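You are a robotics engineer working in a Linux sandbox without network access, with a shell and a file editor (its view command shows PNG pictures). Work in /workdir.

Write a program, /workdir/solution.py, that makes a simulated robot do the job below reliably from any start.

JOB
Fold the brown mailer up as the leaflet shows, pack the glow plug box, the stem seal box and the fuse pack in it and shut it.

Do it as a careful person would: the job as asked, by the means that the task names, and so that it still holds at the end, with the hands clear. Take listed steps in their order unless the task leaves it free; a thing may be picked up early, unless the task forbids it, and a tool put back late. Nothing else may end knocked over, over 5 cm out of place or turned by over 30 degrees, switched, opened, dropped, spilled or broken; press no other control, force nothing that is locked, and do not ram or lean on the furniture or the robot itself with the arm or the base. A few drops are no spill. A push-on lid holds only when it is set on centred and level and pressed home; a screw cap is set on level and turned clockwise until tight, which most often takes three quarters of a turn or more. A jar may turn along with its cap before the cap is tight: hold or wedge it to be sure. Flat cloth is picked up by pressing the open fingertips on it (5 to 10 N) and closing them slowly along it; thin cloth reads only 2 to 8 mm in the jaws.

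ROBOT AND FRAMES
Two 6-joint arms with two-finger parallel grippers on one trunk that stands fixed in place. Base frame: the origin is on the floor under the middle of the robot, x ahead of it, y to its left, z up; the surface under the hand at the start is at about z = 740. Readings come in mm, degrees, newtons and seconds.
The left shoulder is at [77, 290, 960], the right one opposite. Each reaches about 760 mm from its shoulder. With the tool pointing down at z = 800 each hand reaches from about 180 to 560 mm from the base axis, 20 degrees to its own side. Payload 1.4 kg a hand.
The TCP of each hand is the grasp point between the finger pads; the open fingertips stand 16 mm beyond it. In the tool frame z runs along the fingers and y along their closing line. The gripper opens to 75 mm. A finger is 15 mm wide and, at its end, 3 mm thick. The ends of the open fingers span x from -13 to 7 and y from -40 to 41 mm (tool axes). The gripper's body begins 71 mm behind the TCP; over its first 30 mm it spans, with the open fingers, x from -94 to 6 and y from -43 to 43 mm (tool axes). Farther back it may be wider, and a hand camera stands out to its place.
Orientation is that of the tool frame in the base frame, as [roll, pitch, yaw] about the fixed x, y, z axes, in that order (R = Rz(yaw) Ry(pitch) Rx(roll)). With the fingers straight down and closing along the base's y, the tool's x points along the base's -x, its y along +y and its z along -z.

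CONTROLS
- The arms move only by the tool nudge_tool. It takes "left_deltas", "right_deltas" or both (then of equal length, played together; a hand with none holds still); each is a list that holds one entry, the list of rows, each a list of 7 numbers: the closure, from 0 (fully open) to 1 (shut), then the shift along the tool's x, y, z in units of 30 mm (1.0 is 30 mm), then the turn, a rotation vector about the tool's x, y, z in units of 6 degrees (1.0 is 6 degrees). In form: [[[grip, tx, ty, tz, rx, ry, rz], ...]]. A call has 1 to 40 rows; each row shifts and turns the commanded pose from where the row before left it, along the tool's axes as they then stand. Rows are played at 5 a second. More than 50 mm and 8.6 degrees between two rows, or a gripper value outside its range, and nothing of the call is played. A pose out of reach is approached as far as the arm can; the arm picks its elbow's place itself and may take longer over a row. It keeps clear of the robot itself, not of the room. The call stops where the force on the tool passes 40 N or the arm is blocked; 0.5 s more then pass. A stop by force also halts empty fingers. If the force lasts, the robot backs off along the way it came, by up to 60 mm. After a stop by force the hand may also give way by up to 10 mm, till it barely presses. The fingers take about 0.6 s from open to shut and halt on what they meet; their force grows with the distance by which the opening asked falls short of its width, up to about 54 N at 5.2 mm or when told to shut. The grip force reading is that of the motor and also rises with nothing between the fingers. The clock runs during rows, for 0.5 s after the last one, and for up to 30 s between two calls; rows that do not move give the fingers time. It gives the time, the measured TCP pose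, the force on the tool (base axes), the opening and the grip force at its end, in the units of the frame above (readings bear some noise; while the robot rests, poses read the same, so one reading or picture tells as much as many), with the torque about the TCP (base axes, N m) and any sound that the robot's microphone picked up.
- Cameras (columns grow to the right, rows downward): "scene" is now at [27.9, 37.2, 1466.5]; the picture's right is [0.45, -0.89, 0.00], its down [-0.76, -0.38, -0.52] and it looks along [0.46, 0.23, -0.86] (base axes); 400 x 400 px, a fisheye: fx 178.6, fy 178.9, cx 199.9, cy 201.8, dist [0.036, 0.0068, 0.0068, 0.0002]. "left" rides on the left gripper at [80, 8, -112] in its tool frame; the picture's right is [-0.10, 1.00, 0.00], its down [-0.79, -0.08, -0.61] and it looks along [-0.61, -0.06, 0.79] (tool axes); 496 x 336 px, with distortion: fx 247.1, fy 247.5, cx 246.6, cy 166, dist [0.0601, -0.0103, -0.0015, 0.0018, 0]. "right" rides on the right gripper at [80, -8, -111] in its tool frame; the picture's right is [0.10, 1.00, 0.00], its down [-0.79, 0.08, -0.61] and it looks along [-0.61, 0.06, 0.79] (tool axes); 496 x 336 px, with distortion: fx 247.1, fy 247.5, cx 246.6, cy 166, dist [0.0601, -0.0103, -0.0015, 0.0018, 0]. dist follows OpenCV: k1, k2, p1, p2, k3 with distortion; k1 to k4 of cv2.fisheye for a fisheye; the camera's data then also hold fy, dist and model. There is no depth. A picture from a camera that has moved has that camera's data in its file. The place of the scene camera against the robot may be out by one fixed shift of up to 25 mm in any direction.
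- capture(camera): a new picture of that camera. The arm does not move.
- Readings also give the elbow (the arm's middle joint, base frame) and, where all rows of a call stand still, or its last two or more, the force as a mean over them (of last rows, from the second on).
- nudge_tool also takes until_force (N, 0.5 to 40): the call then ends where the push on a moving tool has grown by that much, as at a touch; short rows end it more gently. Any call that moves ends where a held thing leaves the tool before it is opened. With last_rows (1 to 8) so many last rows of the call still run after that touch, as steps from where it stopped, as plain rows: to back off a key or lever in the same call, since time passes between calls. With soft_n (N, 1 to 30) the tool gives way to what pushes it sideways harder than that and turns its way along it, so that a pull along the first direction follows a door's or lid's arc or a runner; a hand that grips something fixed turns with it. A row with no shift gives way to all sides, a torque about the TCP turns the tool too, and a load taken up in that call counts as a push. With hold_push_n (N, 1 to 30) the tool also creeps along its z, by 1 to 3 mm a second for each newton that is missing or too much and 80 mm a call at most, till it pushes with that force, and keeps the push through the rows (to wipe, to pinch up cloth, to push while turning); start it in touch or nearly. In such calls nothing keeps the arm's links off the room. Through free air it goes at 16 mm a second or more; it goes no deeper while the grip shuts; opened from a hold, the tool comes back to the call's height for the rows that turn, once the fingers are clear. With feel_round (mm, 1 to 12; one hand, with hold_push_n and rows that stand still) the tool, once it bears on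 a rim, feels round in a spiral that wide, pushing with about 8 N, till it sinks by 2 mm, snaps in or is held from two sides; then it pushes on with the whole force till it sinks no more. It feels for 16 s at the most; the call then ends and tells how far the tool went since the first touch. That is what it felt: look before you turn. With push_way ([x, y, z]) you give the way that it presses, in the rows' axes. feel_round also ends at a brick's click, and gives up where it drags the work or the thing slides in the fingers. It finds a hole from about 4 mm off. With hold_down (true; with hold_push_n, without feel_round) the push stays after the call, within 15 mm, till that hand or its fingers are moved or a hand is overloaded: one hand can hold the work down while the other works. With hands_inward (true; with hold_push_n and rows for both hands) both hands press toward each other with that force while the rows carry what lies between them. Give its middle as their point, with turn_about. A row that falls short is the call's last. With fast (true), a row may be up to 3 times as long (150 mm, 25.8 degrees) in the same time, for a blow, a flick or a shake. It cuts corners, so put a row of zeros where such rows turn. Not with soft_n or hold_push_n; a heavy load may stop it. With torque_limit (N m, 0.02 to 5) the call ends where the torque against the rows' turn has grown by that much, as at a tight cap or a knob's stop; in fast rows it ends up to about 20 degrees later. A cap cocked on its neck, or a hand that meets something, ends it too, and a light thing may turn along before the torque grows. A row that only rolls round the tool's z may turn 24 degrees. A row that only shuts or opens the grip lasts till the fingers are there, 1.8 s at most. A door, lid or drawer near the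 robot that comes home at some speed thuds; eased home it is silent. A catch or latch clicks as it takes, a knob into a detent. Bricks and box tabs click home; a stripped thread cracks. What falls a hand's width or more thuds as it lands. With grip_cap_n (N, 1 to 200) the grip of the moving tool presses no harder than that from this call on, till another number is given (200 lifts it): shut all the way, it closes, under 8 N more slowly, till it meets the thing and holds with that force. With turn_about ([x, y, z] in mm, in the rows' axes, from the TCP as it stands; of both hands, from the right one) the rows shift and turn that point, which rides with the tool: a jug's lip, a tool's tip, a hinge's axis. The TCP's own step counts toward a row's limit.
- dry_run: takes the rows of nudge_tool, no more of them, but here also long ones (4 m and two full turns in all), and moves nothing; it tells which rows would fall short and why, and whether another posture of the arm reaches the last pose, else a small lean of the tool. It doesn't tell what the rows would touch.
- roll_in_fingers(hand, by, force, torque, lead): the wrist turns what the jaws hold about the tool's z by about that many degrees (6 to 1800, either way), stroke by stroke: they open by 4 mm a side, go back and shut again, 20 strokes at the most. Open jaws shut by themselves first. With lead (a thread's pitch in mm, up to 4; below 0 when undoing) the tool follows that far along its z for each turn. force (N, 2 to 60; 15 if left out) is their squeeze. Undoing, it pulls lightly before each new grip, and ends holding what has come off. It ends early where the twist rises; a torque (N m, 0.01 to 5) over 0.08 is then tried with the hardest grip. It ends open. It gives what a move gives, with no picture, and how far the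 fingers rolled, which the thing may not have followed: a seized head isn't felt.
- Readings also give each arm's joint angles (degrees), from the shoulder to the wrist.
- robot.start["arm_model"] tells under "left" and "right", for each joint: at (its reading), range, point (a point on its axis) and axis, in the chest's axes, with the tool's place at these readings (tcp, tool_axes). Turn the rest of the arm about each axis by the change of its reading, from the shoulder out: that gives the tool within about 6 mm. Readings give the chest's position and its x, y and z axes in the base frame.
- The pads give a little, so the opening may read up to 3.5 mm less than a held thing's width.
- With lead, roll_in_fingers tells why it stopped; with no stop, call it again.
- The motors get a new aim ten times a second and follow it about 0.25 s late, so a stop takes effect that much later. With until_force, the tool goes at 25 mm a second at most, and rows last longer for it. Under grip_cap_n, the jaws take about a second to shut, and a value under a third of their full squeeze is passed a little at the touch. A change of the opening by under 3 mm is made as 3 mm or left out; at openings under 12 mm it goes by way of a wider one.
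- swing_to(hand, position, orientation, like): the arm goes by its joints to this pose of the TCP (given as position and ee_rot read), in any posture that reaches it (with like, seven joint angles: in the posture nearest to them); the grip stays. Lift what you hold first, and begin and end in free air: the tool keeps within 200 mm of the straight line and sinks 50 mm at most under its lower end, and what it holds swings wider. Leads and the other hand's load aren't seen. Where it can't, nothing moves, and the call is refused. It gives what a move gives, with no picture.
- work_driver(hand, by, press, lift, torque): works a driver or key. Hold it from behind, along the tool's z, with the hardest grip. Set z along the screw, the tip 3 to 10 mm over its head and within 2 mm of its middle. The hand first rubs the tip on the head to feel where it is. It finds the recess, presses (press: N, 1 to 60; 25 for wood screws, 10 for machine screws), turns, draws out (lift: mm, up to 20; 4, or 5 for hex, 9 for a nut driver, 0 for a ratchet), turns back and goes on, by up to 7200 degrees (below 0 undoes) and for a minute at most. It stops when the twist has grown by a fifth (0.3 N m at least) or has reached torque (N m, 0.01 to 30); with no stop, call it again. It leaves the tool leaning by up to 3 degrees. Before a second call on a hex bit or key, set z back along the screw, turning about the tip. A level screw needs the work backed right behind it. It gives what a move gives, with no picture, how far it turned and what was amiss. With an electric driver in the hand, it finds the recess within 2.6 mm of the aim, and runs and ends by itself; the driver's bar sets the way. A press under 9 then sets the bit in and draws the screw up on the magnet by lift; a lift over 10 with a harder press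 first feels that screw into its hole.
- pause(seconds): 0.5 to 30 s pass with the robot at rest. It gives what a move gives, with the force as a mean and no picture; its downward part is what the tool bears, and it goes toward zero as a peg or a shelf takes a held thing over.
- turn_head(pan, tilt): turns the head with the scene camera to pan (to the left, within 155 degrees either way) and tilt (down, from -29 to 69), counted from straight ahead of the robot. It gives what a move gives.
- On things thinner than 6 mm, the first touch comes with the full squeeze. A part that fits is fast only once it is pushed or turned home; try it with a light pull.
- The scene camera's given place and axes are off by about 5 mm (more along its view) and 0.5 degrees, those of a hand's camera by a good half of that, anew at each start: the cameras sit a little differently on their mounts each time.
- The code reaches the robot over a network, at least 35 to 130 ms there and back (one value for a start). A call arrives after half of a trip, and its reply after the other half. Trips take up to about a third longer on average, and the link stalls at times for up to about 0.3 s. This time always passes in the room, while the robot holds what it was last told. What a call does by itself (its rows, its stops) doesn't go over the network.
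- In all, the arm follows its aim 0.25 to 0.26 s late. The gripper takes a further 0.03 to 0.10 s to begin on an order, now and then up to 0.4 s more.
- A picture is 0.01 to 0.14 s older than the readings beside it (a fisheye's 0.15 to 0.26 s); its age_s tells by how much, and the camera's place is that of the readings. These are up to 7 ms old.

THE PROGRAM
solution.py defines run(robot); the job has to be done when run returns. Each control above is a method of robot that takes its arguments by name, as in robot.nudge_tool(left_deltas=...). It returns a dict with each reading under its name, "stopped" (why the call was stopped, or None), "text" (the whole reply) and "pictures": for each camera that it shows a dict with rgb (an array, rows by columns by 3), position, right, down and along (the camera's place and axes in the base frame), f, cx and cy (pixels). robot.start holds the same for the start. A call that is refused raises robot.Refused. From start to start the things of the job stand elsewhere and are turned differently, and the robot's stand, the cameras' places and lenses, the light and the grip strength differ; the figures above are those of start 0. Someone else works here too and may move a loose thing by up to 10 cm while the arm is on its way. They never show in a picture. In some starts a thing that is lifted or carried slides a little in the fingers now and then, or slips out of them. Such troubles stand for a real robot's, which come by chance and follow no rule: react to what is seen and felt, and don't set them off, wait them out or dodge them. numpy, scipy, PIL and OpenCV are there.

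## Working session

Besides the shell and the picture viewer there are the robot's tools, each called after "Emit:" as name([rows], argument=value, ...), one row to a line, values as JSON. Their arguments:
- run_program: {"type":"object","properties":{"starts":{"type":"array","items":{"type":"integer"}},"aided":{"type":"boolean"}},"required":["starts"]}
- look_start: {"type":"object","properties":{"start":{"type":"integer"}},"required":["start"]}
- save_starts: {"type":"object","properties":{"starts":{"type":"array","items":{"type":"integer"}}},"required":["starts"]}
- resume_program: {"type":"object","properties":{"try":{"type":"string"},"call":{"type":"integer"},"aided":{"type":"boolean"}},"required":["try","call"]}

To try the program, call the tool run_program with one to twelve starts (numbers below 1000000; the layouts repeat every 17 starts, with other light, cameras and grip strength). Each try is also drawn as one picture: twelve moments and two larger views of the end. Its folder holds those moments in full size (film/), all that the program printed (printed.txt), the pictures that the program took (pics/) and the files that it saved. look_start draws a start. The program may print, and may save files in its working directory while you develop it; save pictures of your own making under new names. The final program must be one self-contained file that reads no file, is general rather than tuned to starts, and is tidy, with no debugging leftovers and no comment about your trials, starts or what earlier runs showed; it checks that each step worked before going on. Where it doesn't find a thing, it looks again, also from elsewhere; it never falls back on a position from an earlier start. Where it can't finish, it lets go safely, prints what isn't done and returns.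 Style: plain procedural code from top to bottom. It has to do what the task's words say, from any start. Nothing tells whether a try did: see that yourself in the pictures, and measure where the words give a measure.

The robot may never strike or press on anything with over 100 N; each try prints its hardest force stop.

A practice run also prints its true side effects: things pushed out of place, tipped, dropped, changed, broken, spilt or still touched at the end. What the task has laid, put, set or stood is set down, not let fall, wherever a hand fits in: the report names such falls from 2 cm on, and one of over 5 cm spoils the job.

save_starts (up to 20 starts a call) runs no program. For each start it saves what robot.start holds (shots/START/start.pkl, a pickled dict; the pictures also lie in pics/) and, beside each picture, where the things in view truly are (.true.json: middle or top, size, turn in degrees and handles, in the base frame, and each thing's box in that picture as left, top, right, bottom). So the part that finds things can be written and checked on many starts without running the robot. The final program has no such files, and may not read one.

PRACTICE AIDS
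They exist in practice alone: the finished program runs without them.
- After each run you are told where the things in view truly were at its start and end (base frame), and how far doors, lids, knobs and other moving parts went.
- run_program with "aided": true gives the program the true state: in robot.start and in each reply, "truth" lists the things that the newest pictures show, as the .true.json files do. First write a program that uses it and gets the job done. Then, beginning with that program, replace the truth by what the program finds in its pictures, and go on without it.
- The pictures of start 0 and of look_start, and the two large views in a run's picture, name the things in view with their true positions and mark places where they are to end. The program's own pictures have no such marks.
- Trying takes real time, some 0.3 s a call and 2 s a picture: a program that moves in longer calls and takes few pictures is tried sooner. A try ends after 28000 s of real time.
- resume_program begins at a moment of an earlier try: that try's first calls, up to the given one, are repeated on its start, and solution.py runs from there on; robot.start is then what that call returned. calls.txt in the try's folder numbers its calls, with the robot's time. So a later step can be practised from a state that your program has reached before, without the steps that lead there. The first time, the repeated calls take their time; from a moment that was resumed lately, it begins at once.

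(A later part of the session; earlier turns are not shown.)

```bash
cd /workdir && wc -l src/* dev/*.py
```

```text
   302 src/10_base.py
   371 src/20_vision.py
    81 src/25_cartons.py
    85 src/30_steps.py
    85 src/35_carry.py
   150 src/37_room.py
   154 src/40_walls.py
   206 src/50_sides.py
    27 src/60_pack.py
   104 src/70_lid.py
    57 src/devhead.py
     6 dev/S.py
     8 dev/build.py
    25 dev/cam.py
    43 dev/chk.py
    23 dev/exp_peel.py
    62 dev/fake.py
    19 dev/fit1.py
    30 dev/fit2.py
    34 dev/fit3.py
    55 dev/fit4.py
    25 dev/fitk.py
    13 dev/full.py
     8 dev/items.py
    29 dev/keepout.py
    43 dev/kin.py
    35 dev/lib0.py
   137 dev/lib1.py
    13 dev/maps.py
    19 dev/mont.py
    10 dev/row.py
     7 dev/t.py
     8 dev/tall.py
    30 dev/tcal.py
    20 dev/tcal2.py
    14 dev/tcart.py
    31 dev/tfree.py
    11 dev/tgrip.py
    10 dev/tloc.py
    23 dev/troom.py
    22 dev/tviews.py
   112 dev/vis.py
  2547 total
```

```bash
cd /workdir && cat src/10_base.py
```

```text
"""Fold a roll-end mailer, pack three small cartons into it and shut it.

Lengths are in mm, angles in degrees, forces in newtons. The box frame has its origin on the
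table under the middle of the mailer's bottom, X to the right, Y toward the lid and Z up.
A side is +1 (right) or -1 (left); it names a hand as well as a half of the mailer.
"""
import re

import cv2
import numpy as np
from scipy.ndimage import minimum_filter
from scipy.spatial import cKDTree

TABLE = 740.0
HANDS = {-1: "left", 1: "right"}
X, Y, Z = np.eye(3)
TIP = 16.0 * Z
HAND_CORNERS = np.array([(88, 0, -118), (-94, 43, -60), (-94, -43, -60), (6, 43, -60), (6, -43, -60), (-44, 0, -150)])
JOINTS = [0, 1, 3, 4, 5, 6]
STIFFNESS = np.array([380.0, 400.0, 400.0, 15.0, 14.0, 10.0])
SAG = np.array([0.0, 0.3, 0.3, 1.6, 0.3, 0.0])
EASY_POSTURE = np.array([10.0, 20.0, 90.0, 50.0, 90.0, 0.0])

# What is known so far: readings, commands, the calibration, the mailer's place and its folds.
now = {}


class GiveUp(Exception):
    """A step cannot be finished."""


# ---------------------------------------------------------------- geometry

def vec(*values):
    return np.array(values, float)


def unit(v):
    return np.asarray(v, float) / np.linalg.norm(v)


def sin(degrees):
    return np.sin(np.radians(degrees))


def cos(degrees):
    return np.cos(np.radians(degrees))


def rot(turn):
    """Rotation matrix of a rotation vector in degrees."""
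    return cv2.Rodrigues(np.radians(np.asarray(turn, float)))[0]


def turn_of(matrix):
    """Rotation vector of a rotation matrix, in degrees."""
    return np.degrees(cv2.Rodrigues(np.ascontiguousarray(matrix))[0].ravel())


def aim(pointing, slant):
    """Tool axes from where the fingers point and where their slanted side faces."""
    z = unit(pointing)
    y = unit(np.cross(slant, z))
    return np.column_stack([np.cross(y, z), y, z])


def box_frame():
    x, y, yaw = now["box"]
    return vec(x, y, TABLE), rot(yaw * Z)


def to_box(point):
    origin, axes = box_frame()
    return (point - origin) @ axes


# ---------------------------------------------------------------- the arms

def arm_chain(side, angles):
    """TCP, tool axes, joint axes and joint points of an arm at these joint angles."""
    model = now["arm_model"][HANDS[side]]
    turned, shift, axes, points = np.eye(3), now["chest"], [], []
    for angle, j in zip(angles, JOINTS):
        axis, point = unit(model["axis"][j]), vec(*model["point"][j])
        axes.append(turned @ axis)
        points.append(turned @ point + shift)
        step = rot(axis * (angle - model["at"][j]))
        shift, turned = turned @ (point - step @ point) + shift, turned @ step
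    tool = turned @ np.array(model["tool_axes"]).T
    return turned @ model["tcp"] + shift, tool, np.array(axes), np.array(points)


def arm_angles(side, place, tool, angles=EASY_POSTURE):
    """Joint angles that bring the TCP to a pose."""
    for _ in range(60):
        tcp, axes_now, axes, points = arm_chain(side, angles)
        miss = np.r_[place - tcp, 200 * np.radians(turn_of(tool @ axes_now.T))]
        if np.linalg.norm(miss) < 0.5:
            break
        slope = np.vstack([np.cross(axes, tcp - points).T, 200 * axes.T])
        step = np.linalg.solve(slope.T @ slope + 25 * np.eye(6), slope.T @ miss)
        angles = angles + np.degrees(step) * min(1, 0.4 / np.abs(step).max())
        angles[2] = max(angles[2], 8)
    return angles


def arm_errors(side, calibration):
    """An arm's share of the calibration: joint offsets, joint gains, camera mount, shoulder shift."""
    return np.split(calibration[:21] if side < 0 else calibration[21:42], [6, 12, 18])


def arm_shift(side, angles, calibration):
    """The rigid motion (turn, shift) from where the hand is read to where it truly is."""
    offsets, gains, _, shift = arm_errors(side, calibration)
    tcp, tool, axes, points = arm_chain(side, angles)
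    lever = np.cross(axes, points - tcp - tool @ vec(-20, 0, -110))[:, 2] / 300
    errors = offsets + gains * (angles - EASY_POSTURE) / 60 + SAG * lever
    turned = np.eye(3)
    for axis, point, error in zip(axes, points, errors):
        step = rot(axis * error)
        shift, turned = turned @ (point - step @ point) + shift, turned @ step
    return turned, shift


def read_pose(side, reading):
    """TCP, tool axes and joint angles as a reading gives them."""
    hand = HANDS[side]
    roll, pitch, yaw = reading[hand + "_ee_rot"]
    tool = rot(yaw * Z) @ rot(pitch * Y) @ rot(roll * X)
    return vec(*reading[hand + "_position"]), tool, vec(*reading[hand + "_joint angles"])[JOINTS]


def tip_of(side, offset=(0, 0, 0)):
    """Where the middle of the fingertips (or a point beside it) now is, in the box frame."""
    tcp, tool, angles = read_pose(side, now["reading"])
    turned, shift = arm_shift(side, angles, now["calibration"])
    return to_box(turned @ (tcp + tool @ (TIP + offset)) + shift)


def opening_of(side):
    return now["reading"][HANDS[side] + "_opening"]


def has_card(side):
    return 1 < opening_of(side) < 9


def command_for(side, tip, tool, push, angles):
    """The command that truly brings the fingertips to a pose and lets them push with a force."""
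    wanted = tip - tool @ TIP
    place, axes_read = wanted, tool
    for _ in range(2):
        angles = arm_angles(side, place, axes_read, angles)
        turned, shift = arm_shift(side, angles, now["calibration"])
        place, axes_read = (wanted - shift) @ turned, turned.T @ tool
    _, _, axes, points = arm_chain(side, angles)
    give = np.cross(axes, tip - points) @ push / 1000 / STIFFNESS
    return place + give @ np.cross(axes, place - points), rot(np.degrees(give @ axes)) @ axes_read, angles


def take_stock(side):
    """Go on from where a hand is, as at the start or after a call that ended early."""
    tcp, tool, angles = read_pose(side, now["reading"])
    turned, shift = arm_shift(side, angles, now["calibration"])
    opening = now["goal"][side][2] if side in now["goal"] else opening_of(side)
    now["command"][side] = tcp, tool, angles
    now["goal"][side] = turned @ (tcp + tool @ TIP) + shift, turned @ tool, opening, np.zeros(3)


def pose(tip, tool, opening, push=(0, 0, 0)):
    """A waypoint from fingertip place, tool axes, opening and push, all in the box frame."""
    origin, axes = box_frame()
    return origin + axes @ vec(*tip), axes @ tool, opening, axes @ vec(*push)


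def shifted(side, by, opening=None):
    """The hand's last waypoint, shifted along the box's axes and without a push."""
    tip, tool, last_opening, _ = now["goal"][side]
    return tip + box_frame()[1] @ vec(*by), tool, last_opening if opening is None else opening, np.zeros(3)


def beside(waypoint, by):
    """A waypoint shifted along the box's axes."""
    return waypoint[0] + box_frame()[1] @ vec(*by), *waypoint[1:]


def lag_of(side):
    """How far the fingertips have stayed behind their last waypoint, along the box's axes."""
    return to_box(now["goal"][side][0]) - tip_of(side)


def between(a, b, share):
    tool = a[1] @ rot(share * turn_of(a[1].T @ b[1]))
    return a[0] + share * (b[0] - a[0]), tool, b[2], a[3] + share * (b[3] - a[3])


def fine_steps(paths, step, turn):
    """Cut the hands' ways through their waypoints into short steps, as many for each hand."""
    paths = {side: [now["goal"][side]] + (path if isinstance(path, list) else [path])
             for side, path in paths.items()}
    goals = {side: [] for side in paths}
    for leg in range(1, max(map(len, paths.values()))):
        ends = {side: (path[min(leg, len(path)) - 1], path[min(leg, len(path) - 1)]) for side, path in paths.items()}
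        count = max(max(np.linalg.norm(b[0] - a[0]) / step, np.linalg.norm(turn_of(a[1].T @ b[1])) / turn,
                        np.linalg.norm(b[3] - a[3]) / 6, 1) for a, b in ends.values())
        count = int(np.ceil(count - 1e-6))
        for side, (a, b) in ends.items():
            goals[side] += [between(a, b, (i + 1) / count) for i in range(count)]
    return goals


def rows_for(goals):
    """Each hand's rows for these steps, and for each row the number of its step."""
    rows, steps = {side: [] for side in goals}, []
    for number, batch in enumerate(zip(*goals.values())):
        starts = {side: now["command"][side] for side in goals}
        for side, goal in zip(goals, batch):
            now["goal"][side] = goal
            now["command"][side] = command_for(side, goal[0], goal[1], goal[3], starts[side][2])
        spans = {side: (now["command"][side][0] - start[0], turn_of(start[1].T @ now["command"][side][1]))
                 for side, start in starts.items()}
        parts = int(max(max(np.linalg.norm(s) / 48, np.linalg.norm(t) / 8.4) for s, t in spans.values())) + 1
        steps += [number] * parts
        for side, (shift, turning) in spans.items():
            grip = float(np.clip(1 - now["goal"][side][2] / 75, 0, 1))
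            for part in range(parts):
                axes = starts[side][1] @ rot(turning * part / parts)
                rows[side].append([grip, *(shift @ axes / parts / 30).tolist(), *(turning / parts / 6).tolist()])
    return rows, steps


def move(paths, step=30.0, turn=7.0, rest=0, **options):
    """Play waypoints for one hand or both, in step with each other. Tells whether all was played."""
    goals = fine_steps(paths, step, turn)
    rows, steps = rows_for(goals)
    steps += steps[-1:] * rest
    for own in rows.values():
        own += [[own[-1][0]] + [0.0] * 6] * rest
    for first in range(0, len(steps), 40):
        deltas = {HANDS[side] + "_deltas": [own[first:first + 40]] for side, own in rows.items()}
        reading = now["reading"] = now["robot"].nudge_tool(**deltas, **options)
        now["clicks"] += reading["text"].count("click")
        if not reading["stopped"] and "short by" not in reading["text"]:
            continue
        report(paths, True)  #dev
        idle = {side: now["goal"][side] for side in HANDS if side not in paths}
        for side in HANDS if reading["stopped"] else paths:
            take_stock(side)
        let_slip = re.search(r"in row (\d+).*left the tool", reading["text"])
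        if let_slip:
            reached = steps[first + int(let_slip[1]) - 1]
            return move({**idle, **{side: own[reached:] for side, own in goals.items()}}, step, turn, rest, **options)
        assert not DEV.get("strict", 0)  #dev
        if any(goal[3].any() for goal in idle.values()):
            move(idle)
        return False
    report(paths)  #dev
    return True


def travel(goals):
    """Take hands through free air by turning all joints evenly, which keeps the joints off their ends."""
    paths = {}
    for side, (tip, tool, opening, push) in goals.items():
        stations = np.linspace(now["command"][side][2], arm_angles(side, tip - tool @ TIP, tool), 6)[1:-1]
        poses = [arm_chain(side, angles)[:2] for angles in stations]
        paths[side] = [(tcp + axes @ TIP, axes, opening, push) for tcp, axes in poses] + [goals[side]]
    return move(paths, step=45, rest=1)


def push_of(side):
    """The force with which a hand pushes, in the box frame."""
    return -vec(*now["reading"][HANDS[side] + "_contact_force"]) @ box_frame()[1]


def bear_down(side, force, depth=25.0):
    """Lower a hand till it presses down with a force. Tells whether it came to press within a depth."""
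    while force + push_of(side)[2] > 2:
        drop = min((force + push_of(side)[2]) / 4, 3)
        depth -= drop
        if depth < 0:
            return False
        move({side: shifted(side, -drop * Z)}, rest=1)
    return True


def set_jaws(side, opening, rest=3, **options):
    move({side: (*now["goal"][side][:2], opening, now["goal"][side][3])}, rest=rest, **options)


def joint_room(side, waypoint):
    """How many degrees all joints keep from their ends at a waypoint; below zero if it is out of reach."""
    tcp, tool, angles = command_for(side, *waypoint[:2], np.zeros(3), EASY_POSTURE)
    low, high = np.array(now["arm_model"][HANDS[side]]["range"])[JOINTS].T
    x, y, z = (tcp + HAND_CORNERS @ tool.T).T
    at_trunk = np.any((x < 190) & (np.abs(y) < 470) & (z < 880))
    too_far = np.linalg.norm(arm_chain(side, angles)[0] - tcp) > 2
    return min(*(angles - low), *(high - angles), angles[2] - 15) - 80 * (at_trunk or too_far)


def wait(seconds):
    now["reading"] = now["robot"].pause(seconds=seconds)
```

```bash
cd /workdir && cat src/20_vision.py
```

```text
# ---------------------------------------------------------------- the mailer's shape

def mirrored(half):
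    return half + [(-x, y) for x, y in half[::-1]]


def arc(x, y, radius, first, last):
    return [(x + radius * cos(a), y + radius * sin(a)) for a in np.linspace(first, last, 5)]


def blank_panels():
    """For each panel: its parent, its direction from the crease, the crease's place, its outline."""
    ear = [(99.8, 64), (152, 64), (157, 68), (157, 116), (133, 130), (99.8, 132)]
    wing = [(92, 137), (100, 138), (110, 141.5), (120, 147.5), (130, 155.5), (140, 166), (150, 179),
            (155.5, 188), (155.5, 225), (92, 248)]
    inner = [(183, 58.6), (253, 56), (253, 44), (256, 42), (256, 22), (253, 20)]
    panels = {
        "bottom": (None, Y, 0, mirrored([(103, -61.5), (103, 61.5)])),
        "front": ("bottom", -Y, 61.5, mirrored(arc(0, -134.5, 11, 80, 0) + [(100, -134.5), (100, -61.5)])),
        "back": ("bottom", Y, 61.5, mirrored([(100, 61.5), (100, 134.5)])),
        "lid": ("back", Y, 134.5, mirrored([(92, 134.5), (92, 254)])),
        "tuck": ("lid", Y, 254, mirrored([(88, 254)] + arc(76, 308, 12, 0, 90))),
    }
    for side in HANDS:
        for name, parent, crease, outline in [
            ("front ear", "front", 99.8, [(x, -y) for x, y in ear]),
            ("back ear", "back", 99.8, ear),
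            ("wing", "lid", 92, wing),
            ("outer", "bottom", 103, [(103, -63), (176.3, -63), (176.3, 63), (103, 63)]),
            ("top", ("outer", side), 176.3, [(176.3, -58.8), (183, -58.8), (183, 58.8), (176.3, 58.8)]),
            ("inner", ("top", side), 183, inner + [(x, -y) for x, y in inner[::-1]]),
        ]:
            panels[name, side] = parent, side * X, crease, [(side * x, y) for x, y in outline]
    return panels


def rim_points():
    """Points all round every panel: the panel's number, the point, and the direction along the rim."""
    found = []
    for number, (_, _, _, outline) in enumerate(PANELS.values()):
        corners = np.array(outline, float)
        following = np.roll(corners, -1, 0)
        sense = np.sign(np.sum(corners[:, 0] * following[:, 1] - corners[:, 1] * following[:, 0]))
        for a, b in zip(corners, following):
            count = max(1, round(np.linalg.norm(b - a) / 3))
            found += [[number, *(a + (b - a) * (i + 0.5) / count), 0, *(sense * unit(b - a)), 0] for i in range(count)]
    found = np.array(found)
    return found[:, 0].astype(int), found[:, 1:4], found[:, 4:]


PANELS = blank_panels()
BLANK = [outline for _, _, _, outline in PANELS.values()]
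RIM_PANEL, RIM_POINT, RIM_ALONG = rim_points()


def panel_frames(folds, box=(0, 0, 0), height=0.0):
    """Turn and shift that take each panel from the flat blank to its folded place."""
    frames = {"bottom": (rot(box[2] * Z), vec(box[0], box[1], height))}
    for name, (parent, outward, crease, _) in PANELS.items():
        if parent:
            hinge = outward * crease + 1.5 * Z
            fold = rot(np.cross(outward, Z) * folds.get(name, 0))
            turned, shift = frames[parent]
            frames[name] = turned @ fold, shift + turned @ (hinge - fold @ hinge)
    return frames


def on_panel(name, point, folds):
    """Where a point of the flat blank lies in the box frame when the mailer is folded so."""
    turned, shift = panel_frames(folds)[name]
    return turned @ vec(*point) + shift


def on_panels(frames, numbers, points):
    turns, shifts = (np.array([frames[name][i] for name in PANELS]) for i in (0, 1))
    return np.einsum("nij,nj->ni", turns[numbers], points) + shifts[numbers]


# ---------------------------------------------------------------- cameras

def project(picture, camera, points):
    seen = (points - camera[0]) @ camera[1]
    k = picture["dist"]
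    if picture["model"] == "fisheye":
        radius = np.hypot(seen[..., 0], seen[..., 1]) + 1e-9
        angle = np.arctan2(radius, seen[..., 2])
        scale = angle * np.polyval([k[3], k[2], k[1], k[0], 1], angle ** 2) / radius
        x, y = seen[..., 0] * scale, seen[..., 1] * scale
    else:
        a, b = (np.clip(seen[..., i] / np.maximum(seen[..., 2], 1e-3), -1.6, 1.6) for i in (0, 1))
        square = a * a + b * b
        scale = np.polyval([k[4], k[1], k[0], 1], square)
        x = a * scale + 2 * k[2] * a * b + k[3] * (square + 2 * a * a)
        y = b * scale + k[2] * (square + 2 * b * b) + 2 * k[3] * a * b
    return np.stack([picture["f"] * x + picture["cx"], picture["fy"] * y + picture["cy"]], -1)


def given_camera(picture):
    u, _, v = np.linalg.svd(np.column_stack([picture["right"], picture["down"], picture["along"]]))
    return vec(*picture["position"]), u @ v


def mounted_camera(view, calibration):
    """A hand camera's pose relative to the hand as it is read, with its mount corrected."""
    place, axes = view["camera"]
    mount = arm_errors(view["side"], calibration)[2]
    return place + view["tool"] @ mount[:3], rot(view["tool"] @ mount[3:]) @ axes


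def true_camera(view, calibration):
    if not view["side"]:
        place, axes = view["camera"]
        return place + calibration[42:45], rot(calibration[45:48]) @ axes
    place, axes = mounted_camera(view, calibration)
    turned, shift = arm_shift(view["side"], view["angles"], calibration)
    return turned @ place + shift, turned @ axes


def take_view(side):
    """A picture from a hand's camera or, with side 0, from the head's."""
    name = HANDS.get(side, "scene")
    reply = now["robot"].capture(camera=name)
    picture = reply["pictures"][name]
    view = {"side": side, "picture": picture, "camera": given_camera(picture), "edges": card_edges(picture)}
    if side:
        view["tcp"], view["tool"], view["angles"] = read_pose(side, now["reading"])
    keep_view(view, reply)  #dev
    return view


def colours(picture):
    """Warmth (red over blue), purpleness (red and blue over green) and brightness of each pixel."""
    red, green, blue = cv2.split(cv2.GaussianBlur(picture["rgb"].astype(np.float32), (0, 0), 0.6) + 2)
    light = red + green + blue
    return (red - blue) / light, (red + blue - 2 * green) / light, light


def sample(image, pixels):
    height, width = image.shape[:2]
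    columns, rows = np.clip(np.round(pixels).astype(int), 0, [width - 1, height - 1]).T
    return image[rows, columns]


def card_edges(picture):
    """Pixels and outward normals along the border between brown card and the bare table."""
    nothing = np.zeros((0, 2)), np.zeros((0, 2))
    warm, purple, light = colours(picture)
    brown = (warm > 0.09) & (warm < 0.26) & (np.abs(purple + 0.02) < 0.06) & (light > 200)
    solid = cv2.erode(brown.astype(np.uint8), np.ones((5, 5)))
    if solid.sum() < 50:
        return nothing
    card = [np.median(channel[solid > 0]) for channel in (warm, purple, light)]
    grey = (cv2.dilate(solid, np.ones((25, 25))) > 0) & (warm < card[0] - 0.09) & (light > 0.5 * card[2])
    if grey.sum() < 50:
        return nothing
    table = [np.median(channel[grey]) for channel in (warm, purple)]
    share = (warm - table[0]) / (card[0] - table[0])
    is_card = (np.abs(share - 1) < 0.4) & (np.abs(purple - card[1]) < 0.05) & (light > 0.3 * card[2])
    is_table = (np.abs(share) < 0.35) & (np.abs(purple - table[1]) < 0.04) & (np.abs(light / card[2] - 0.95) < 0.5)
    fine = cv2.resize(np.clip(share, 0, 1), None, fx=4, fy=4, interpolation=cv2.INTER_LINEAR) > 0.5
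    lines = [(line[:, 0] + 0.5) / 4 - 0.5
             for line in cv2.findContours(fine.astype(np.uint8), cv2.RETR_LIST, cv2.CHAIN_APPROX_NONE)[0]
             if len(line) > 60]
    pixels = np.vstack([line[::6] for line in lines])
    along = np.vstack([(np.roll(line, -8, 0) - np.roll(line, 8, 0))[::6] for line in lines])
    normals = np.c_[-along[:, 1], along[:, 0]] / (np.linalg.norm(along, axis=1)[:, None] + 1e-9)
    good = (pixels > 3).all(1) & (pixels < vec(*light.shape[::-1]) - 4).all(1)
    good &= sample(is_card, pixels - 4 * normals)
    good &= sample(is_table, pixels + 2.5 * normals) & sample(is_table, pixels + 4 * normals)
    return pixels[good] + normals[good] / 8, normals[good]


def silhouette(picture, camera, frames):
    """The rim points that stand out against the background: panel, flat point, pixel, normal."""
    height, width = picture["rgb"].shape[:2]
    under, over = (on_panels(frames, RIM_PANEL, RIM_POINT + level * Z) for level in (0, 3))
    low, high = project(picture, camera, under), project(picture, camera, over)
    covered = np.zeros((2 * height, 2 * width), np.uint8)
    for number in range(len(PANELS)):
        for face in (low, high):
            cv2.fillPoly(covered, [np.int32((face[RIM_PANEL == number] * 2 + 0.5) * 16)], 1, shift=4)
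    along = project(picture, camera, on_panels(frames, RIM_PANEL, RIM_POINT + RIM_ALONG)) - low
    along *= (np.sign(np.sum((over - under) * (camera[0] - under), 1)) / (np.linalg.norm(along, axis=1) + 1e-9))[:, None]
    normals = np.c_[-along[:, 1], along[:, 0]]
    upper = np.sum((high - low) * normals, 1)[:, None] > 0
    points, pixels = RIM_POINT + 3 * Z * upper, np.where(upper, high, low)
    seen = (under - camera[0]) @ camera[1]
    good = (seen[:, 2] > 0.55 * np.linalg.norm(seen, axis=1)) & (pixels > -30).all(1)
    good &= (pixels < [width + 30, height + 30]).all(1)
    for gap in (1.5, 3):
        good &= sample(covered, (pixels + gap * normals) * 2 + 0.5) == 0
    return RIM_PANEL[good], points[good], pixels[good], normals[good]


def fit_outline(views, state, guess, spread, reaches, also=None):
    """Fit unknowns so that the mailer's outline lies on the edges in the views.

    state(unknowns) gives the panels' frames and a camera pose for each view. Returns the unknowns,
    their covariance and the number of edge points that agree in the end.
    """
    values, prior, scale = guess, np.linalg.inv(spread), np.sqrt(np.diag(spread)) / 100
    for reach in reaches:
        frames, cameras = state(values)
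        nudged = [state(values + step) for step in np.diag(scale)]
        weight, pull, agreeing = prior.copy(), prior @ (guess - values), 0
        for number, view in enumerate(views):
            picture, (edges, edge_normals) = view["picture"], view["edges"]
            panels, points, pixels, normals = silhouette(picture, cameras[number], frames)
            if len(pixels) < 5 or len(edges) < 5:
                continue
            far, nearest = cKDTree(np.c_[pixels, reach * normals]).query(np.c_[edges, reach * edge_normals])
            misses = np.sum((edges - pixels[nearest]) * normals[nearest], 1)
            trust = (far < 1.5 * reach + 3) * np.clip(1 - (misses / reach) ** 2, 0, 1) ** 2 / (4 + reach ** 2)
            slopes = np.array([np.sum((project(picture, c[number], on_panels(f, panels, points)) - pixels) * normals, 1)
                               for f, c in nudged])[:, nearest] / scale[:, None]
            weight += (slopes * trust) @ slopes.T
            pull += slopes @ (trust * misses)
            agreeing += np.sum((trust > 0) & (np.abs(misses) < 1.5))
        if also:
            misses = also(values)
            slopes = np.array([misses - also(values + step) for step in np.diag(scale)]) / scale[:, None]
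            weight += slopes @ slopes.T
            pull += slopes @ misses
        values = values + np.linalg.solve(weight, pull)
    return values, np.linalg.inv(weight), agreeing


def fingertip_pixels(views):
    """Where the two open fingertips end in a hand's pictures; None if they don't stand out."""
    light = np.median([view["picture"]["rgb"].sum(-1) for view in views], 0).astype(np.float32)
    found = []
    for column, row in np.int32(project(views[0]["picture"], views[0]["camera"], fingertip_points(views[0]))):
        patch = cv2.resize(light[row - 20:row + 25, column - 22:column + 22], None, fx=4, fy=4)
        dark, bright = np.percentile(patch[-40:], 10), np.median(patch[:20])
        _, labels, stats, _ = cv2.connectedComponentsWithStats(np.uint8(patch < (dark + bright) / 2))
        if bright < 1.3 * dark or len(stats) < 2:
            return None
        rows, columns = np.nonzero(labels == 1 + np.argmax(stats[1:, cv2.CC_STAT_AREA]))
        found.append(vec(columns[rows < rows.min() + 6].mean() + 0.5, rows.min()) / 4 + [column - 22.5, row - 20.5])
    return np.array(found)


def fingertip_points(view):
    return view["tcp"] + np.array([[6.8, -39, 13], [6.8, 39, 13]]) @ view["tool"].T


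def calibrate(views):
    """Refine the arms' and cameras' errors, and the blank's place, from views of the flat blank."""
    tips = []
    for side in HANDS:
        own = [view for view in views if view["side"] == side]
        pixels = fingertip_pixels(own)
        if pixels is not None:
            tips.append((own[0], pixels))

    def fingertip_misses(values):
        return np.ravel([pixels - project(view["picture"], mounted_camera(view, values), fingertip_points(view))
                         for view, pixels in tips]) / 0.4

    def state(values):
        return panel_frames({}, values[48:], TABLE), [true_camera(view, values) for view in views]

    spread = np.diag(vec(*np.zeros(48), 15, 15, 3) ** 2)
    spread[:48, :48] = now["doubt"]
    values, spread, agreeing = fit_outline(views, state, np.r_[now["calibration"], now["box"]], spread,
                                           (45, 35, 25, 18, 12, 8, 5, 4, 3), fingertip_misses)
    now["calibration"], now["box"], now["doubt"] = values[:48], values[48:], spread[:48, :48]
    note("calibrated", agreeing, sum(len(v["edges"][0]) for v in views), len(tips), fingertip_misses(values), values[48:])  #dev
    return agreeing / max(1, sum(len(view["edges"][0]) for view in views))


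ARM_DOUBT = [3] * 6 + [0.5] * 6 + [3] * 3 + [0.4] * 3 + [3] * 3
FIRST_DOUBT = np.diag(vec(*ARM_DOUBT, *ARM_DOUBT, 15, 15, 15, 0.7, 0.7, 0.7) ** 2)


CELL = 4.0
GROUND = np.stack(np.meshgrid(np.arange(0, 950, CELL), np.arange(-700, 700, CELL), [TABLE], indexing="ij"), -1)[:, :, 0]


def on_table(view, image, height=0.0):
    """An image from the head camera, laid out on the cells of the table."""
    pixels = np.float32(project(view["picture"], true_camera(view, now["calibration"]), GROUND + height * Z))
    return cv2.remap(np.float32(image), pixels[..., 0], pixels[..., 1], cv2.INTER_LINEAR)


def grown(cells, by):
    """A map of the table's cells, grown by so many mm; below zero it shrinks."""
    if by < 0:
        return ~grown(~cells, -by)
    return cv2.distanceTransform(np.uint8(~cells), cv2.DIST_L2, 5) * CELL <= by


def footprint(outlines, place):
    """The table's cells under outlines that lie at x, y and a turn."""
    cells = np.zeros(GROUND.shape[:2], np.uint8)
    for outline in outlines:
        corners = np.array(outline) @ rot(place[2] * Z)[:2, :2].T + place[:2] - GROUND[0, 0, :2]
        cv2.fillPoly(cells, [np.int32(np.round(corners / CELL))[:, ::-1]], 1)
    return cells > 0


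def share_under(cells, outlines, turn, margin=0.0):
    """For outlines laid on each cell of the table at a turn: the share of them that lies on marked cells."""
    shape = np.float32(grown(footprint(outlines, vec(*GROUND[100, 100, :2], turn)), margin)[:201, :201])
    return cv2.filter2D(np.float32(cells), -1, shape / shape.sum(), borderType=cv2.BORDER_REPLICATE)


def card_pixels(picture):
    warm, purple, light = colours(picture)
    return (warm > 0.085) & (warm < 0.32) & (np.abs(purple + 0.02) < 0.06) & (light > 60)


def find_blank(view):
    """The flat blank's place and turn, from the brown cells of the table; None if it isn't seen."""
    brown = grown(grown(on_table(view, card_pixels(view["picture"]), 3) > 0.5, -12), 12)
    best = (0.75, None)
    for yaw in range(-180, 180, 3):
        shares = share_under(brown, BLANK, yaw)
        if shares.max() > best[0]:
            best = shares.max(), vec(*GROUND.reshape(-1, 3)[shares.argmax(), :2], yaw)
    return best[1]


def mailer_pixels(view, folds, box):
    """The pixels that the mailer covers in a view if it lies and is folded so."""
    camera, covered = true_camera(view, now["calibration"]), np.zeros(view["picture"]["rgb"].shape[:2], np.uint8)
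    pixels = project(view["picture"], camera, on_panels(panel_frames(folds, box, TABLE), RIM_PANEL, RIM_POINT))
    for number in range(len(PANELS)):
        cv2.fillPoly(covered, [np.int32(pixels[RIM_PANEL == number] * 16)], 1, shift=4)
    return covered > 0


def climb(gain, place, steps):
    """The best place and turn that is found by trying ever shorter steps in all directions."""
    for step in steps:
        place = max((place + step * (vec(*way) - 1) * (1, 1, 0.5) for way in np.ndindex(3, 3, 3)), key=gain)
    return place


def measure(views, doubts, slack=(15, 15, 5), reaches=(25, 18, 12, 8, 5, 4, 3)):
    """Update the mailer's place, and the folds named in doubts, from views. Tells how well they fit."""
    names = list(doubts)
    cameras = [true_camera(view, now["calibration"]) for view in views]

    def state(values):
        return panel_frames({**now["folds"], **dict(zip(names, values[3:]))}, values[:3], TABLE), cameras

    guess = np.r_[now["box"], [now["folds"].get(name, 0) for name in names]]
    values, spread, agreeing = fit_outline(views, state, guess, np.diag(vec(*slack, *doubts.values()) ** 2), reaches)
    now["box"] = values[:3]
    now["folds"].update(zip(names, values[3:]))
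    note("measured", now["box"], {(k if isinstance(k, str) else k[0] + "-+"[k[1] > 0]): round(v) for k, v in zip(names, values[3:])}, agreeing, "of", sum(len(view["edges"][0]) for view in views))  #dev
    return agreeing / max(1, sum(len(view["edges"][0]) for view in views))


def locate(doubts):
    """Find the mailer anew with the head camera, even if it was moved far, and measure the folds in doubts."""
    view = take_view(0)
    card = card_pixels(view["picture"])

    def gain(box):
        return np.sum(2 * card[mailer_pixels(view, now["folds"], box)] - 1)

    found = climb(gain, now["box"], (32, 32, 16, 16, 16, 8, 8, 4))
    if gain(found) > 1.15 * gain(now["box"]):
        note("moved", now["box"], found)  #dev
        now["box"] = found
    measure([view], doubts)
    return view
```

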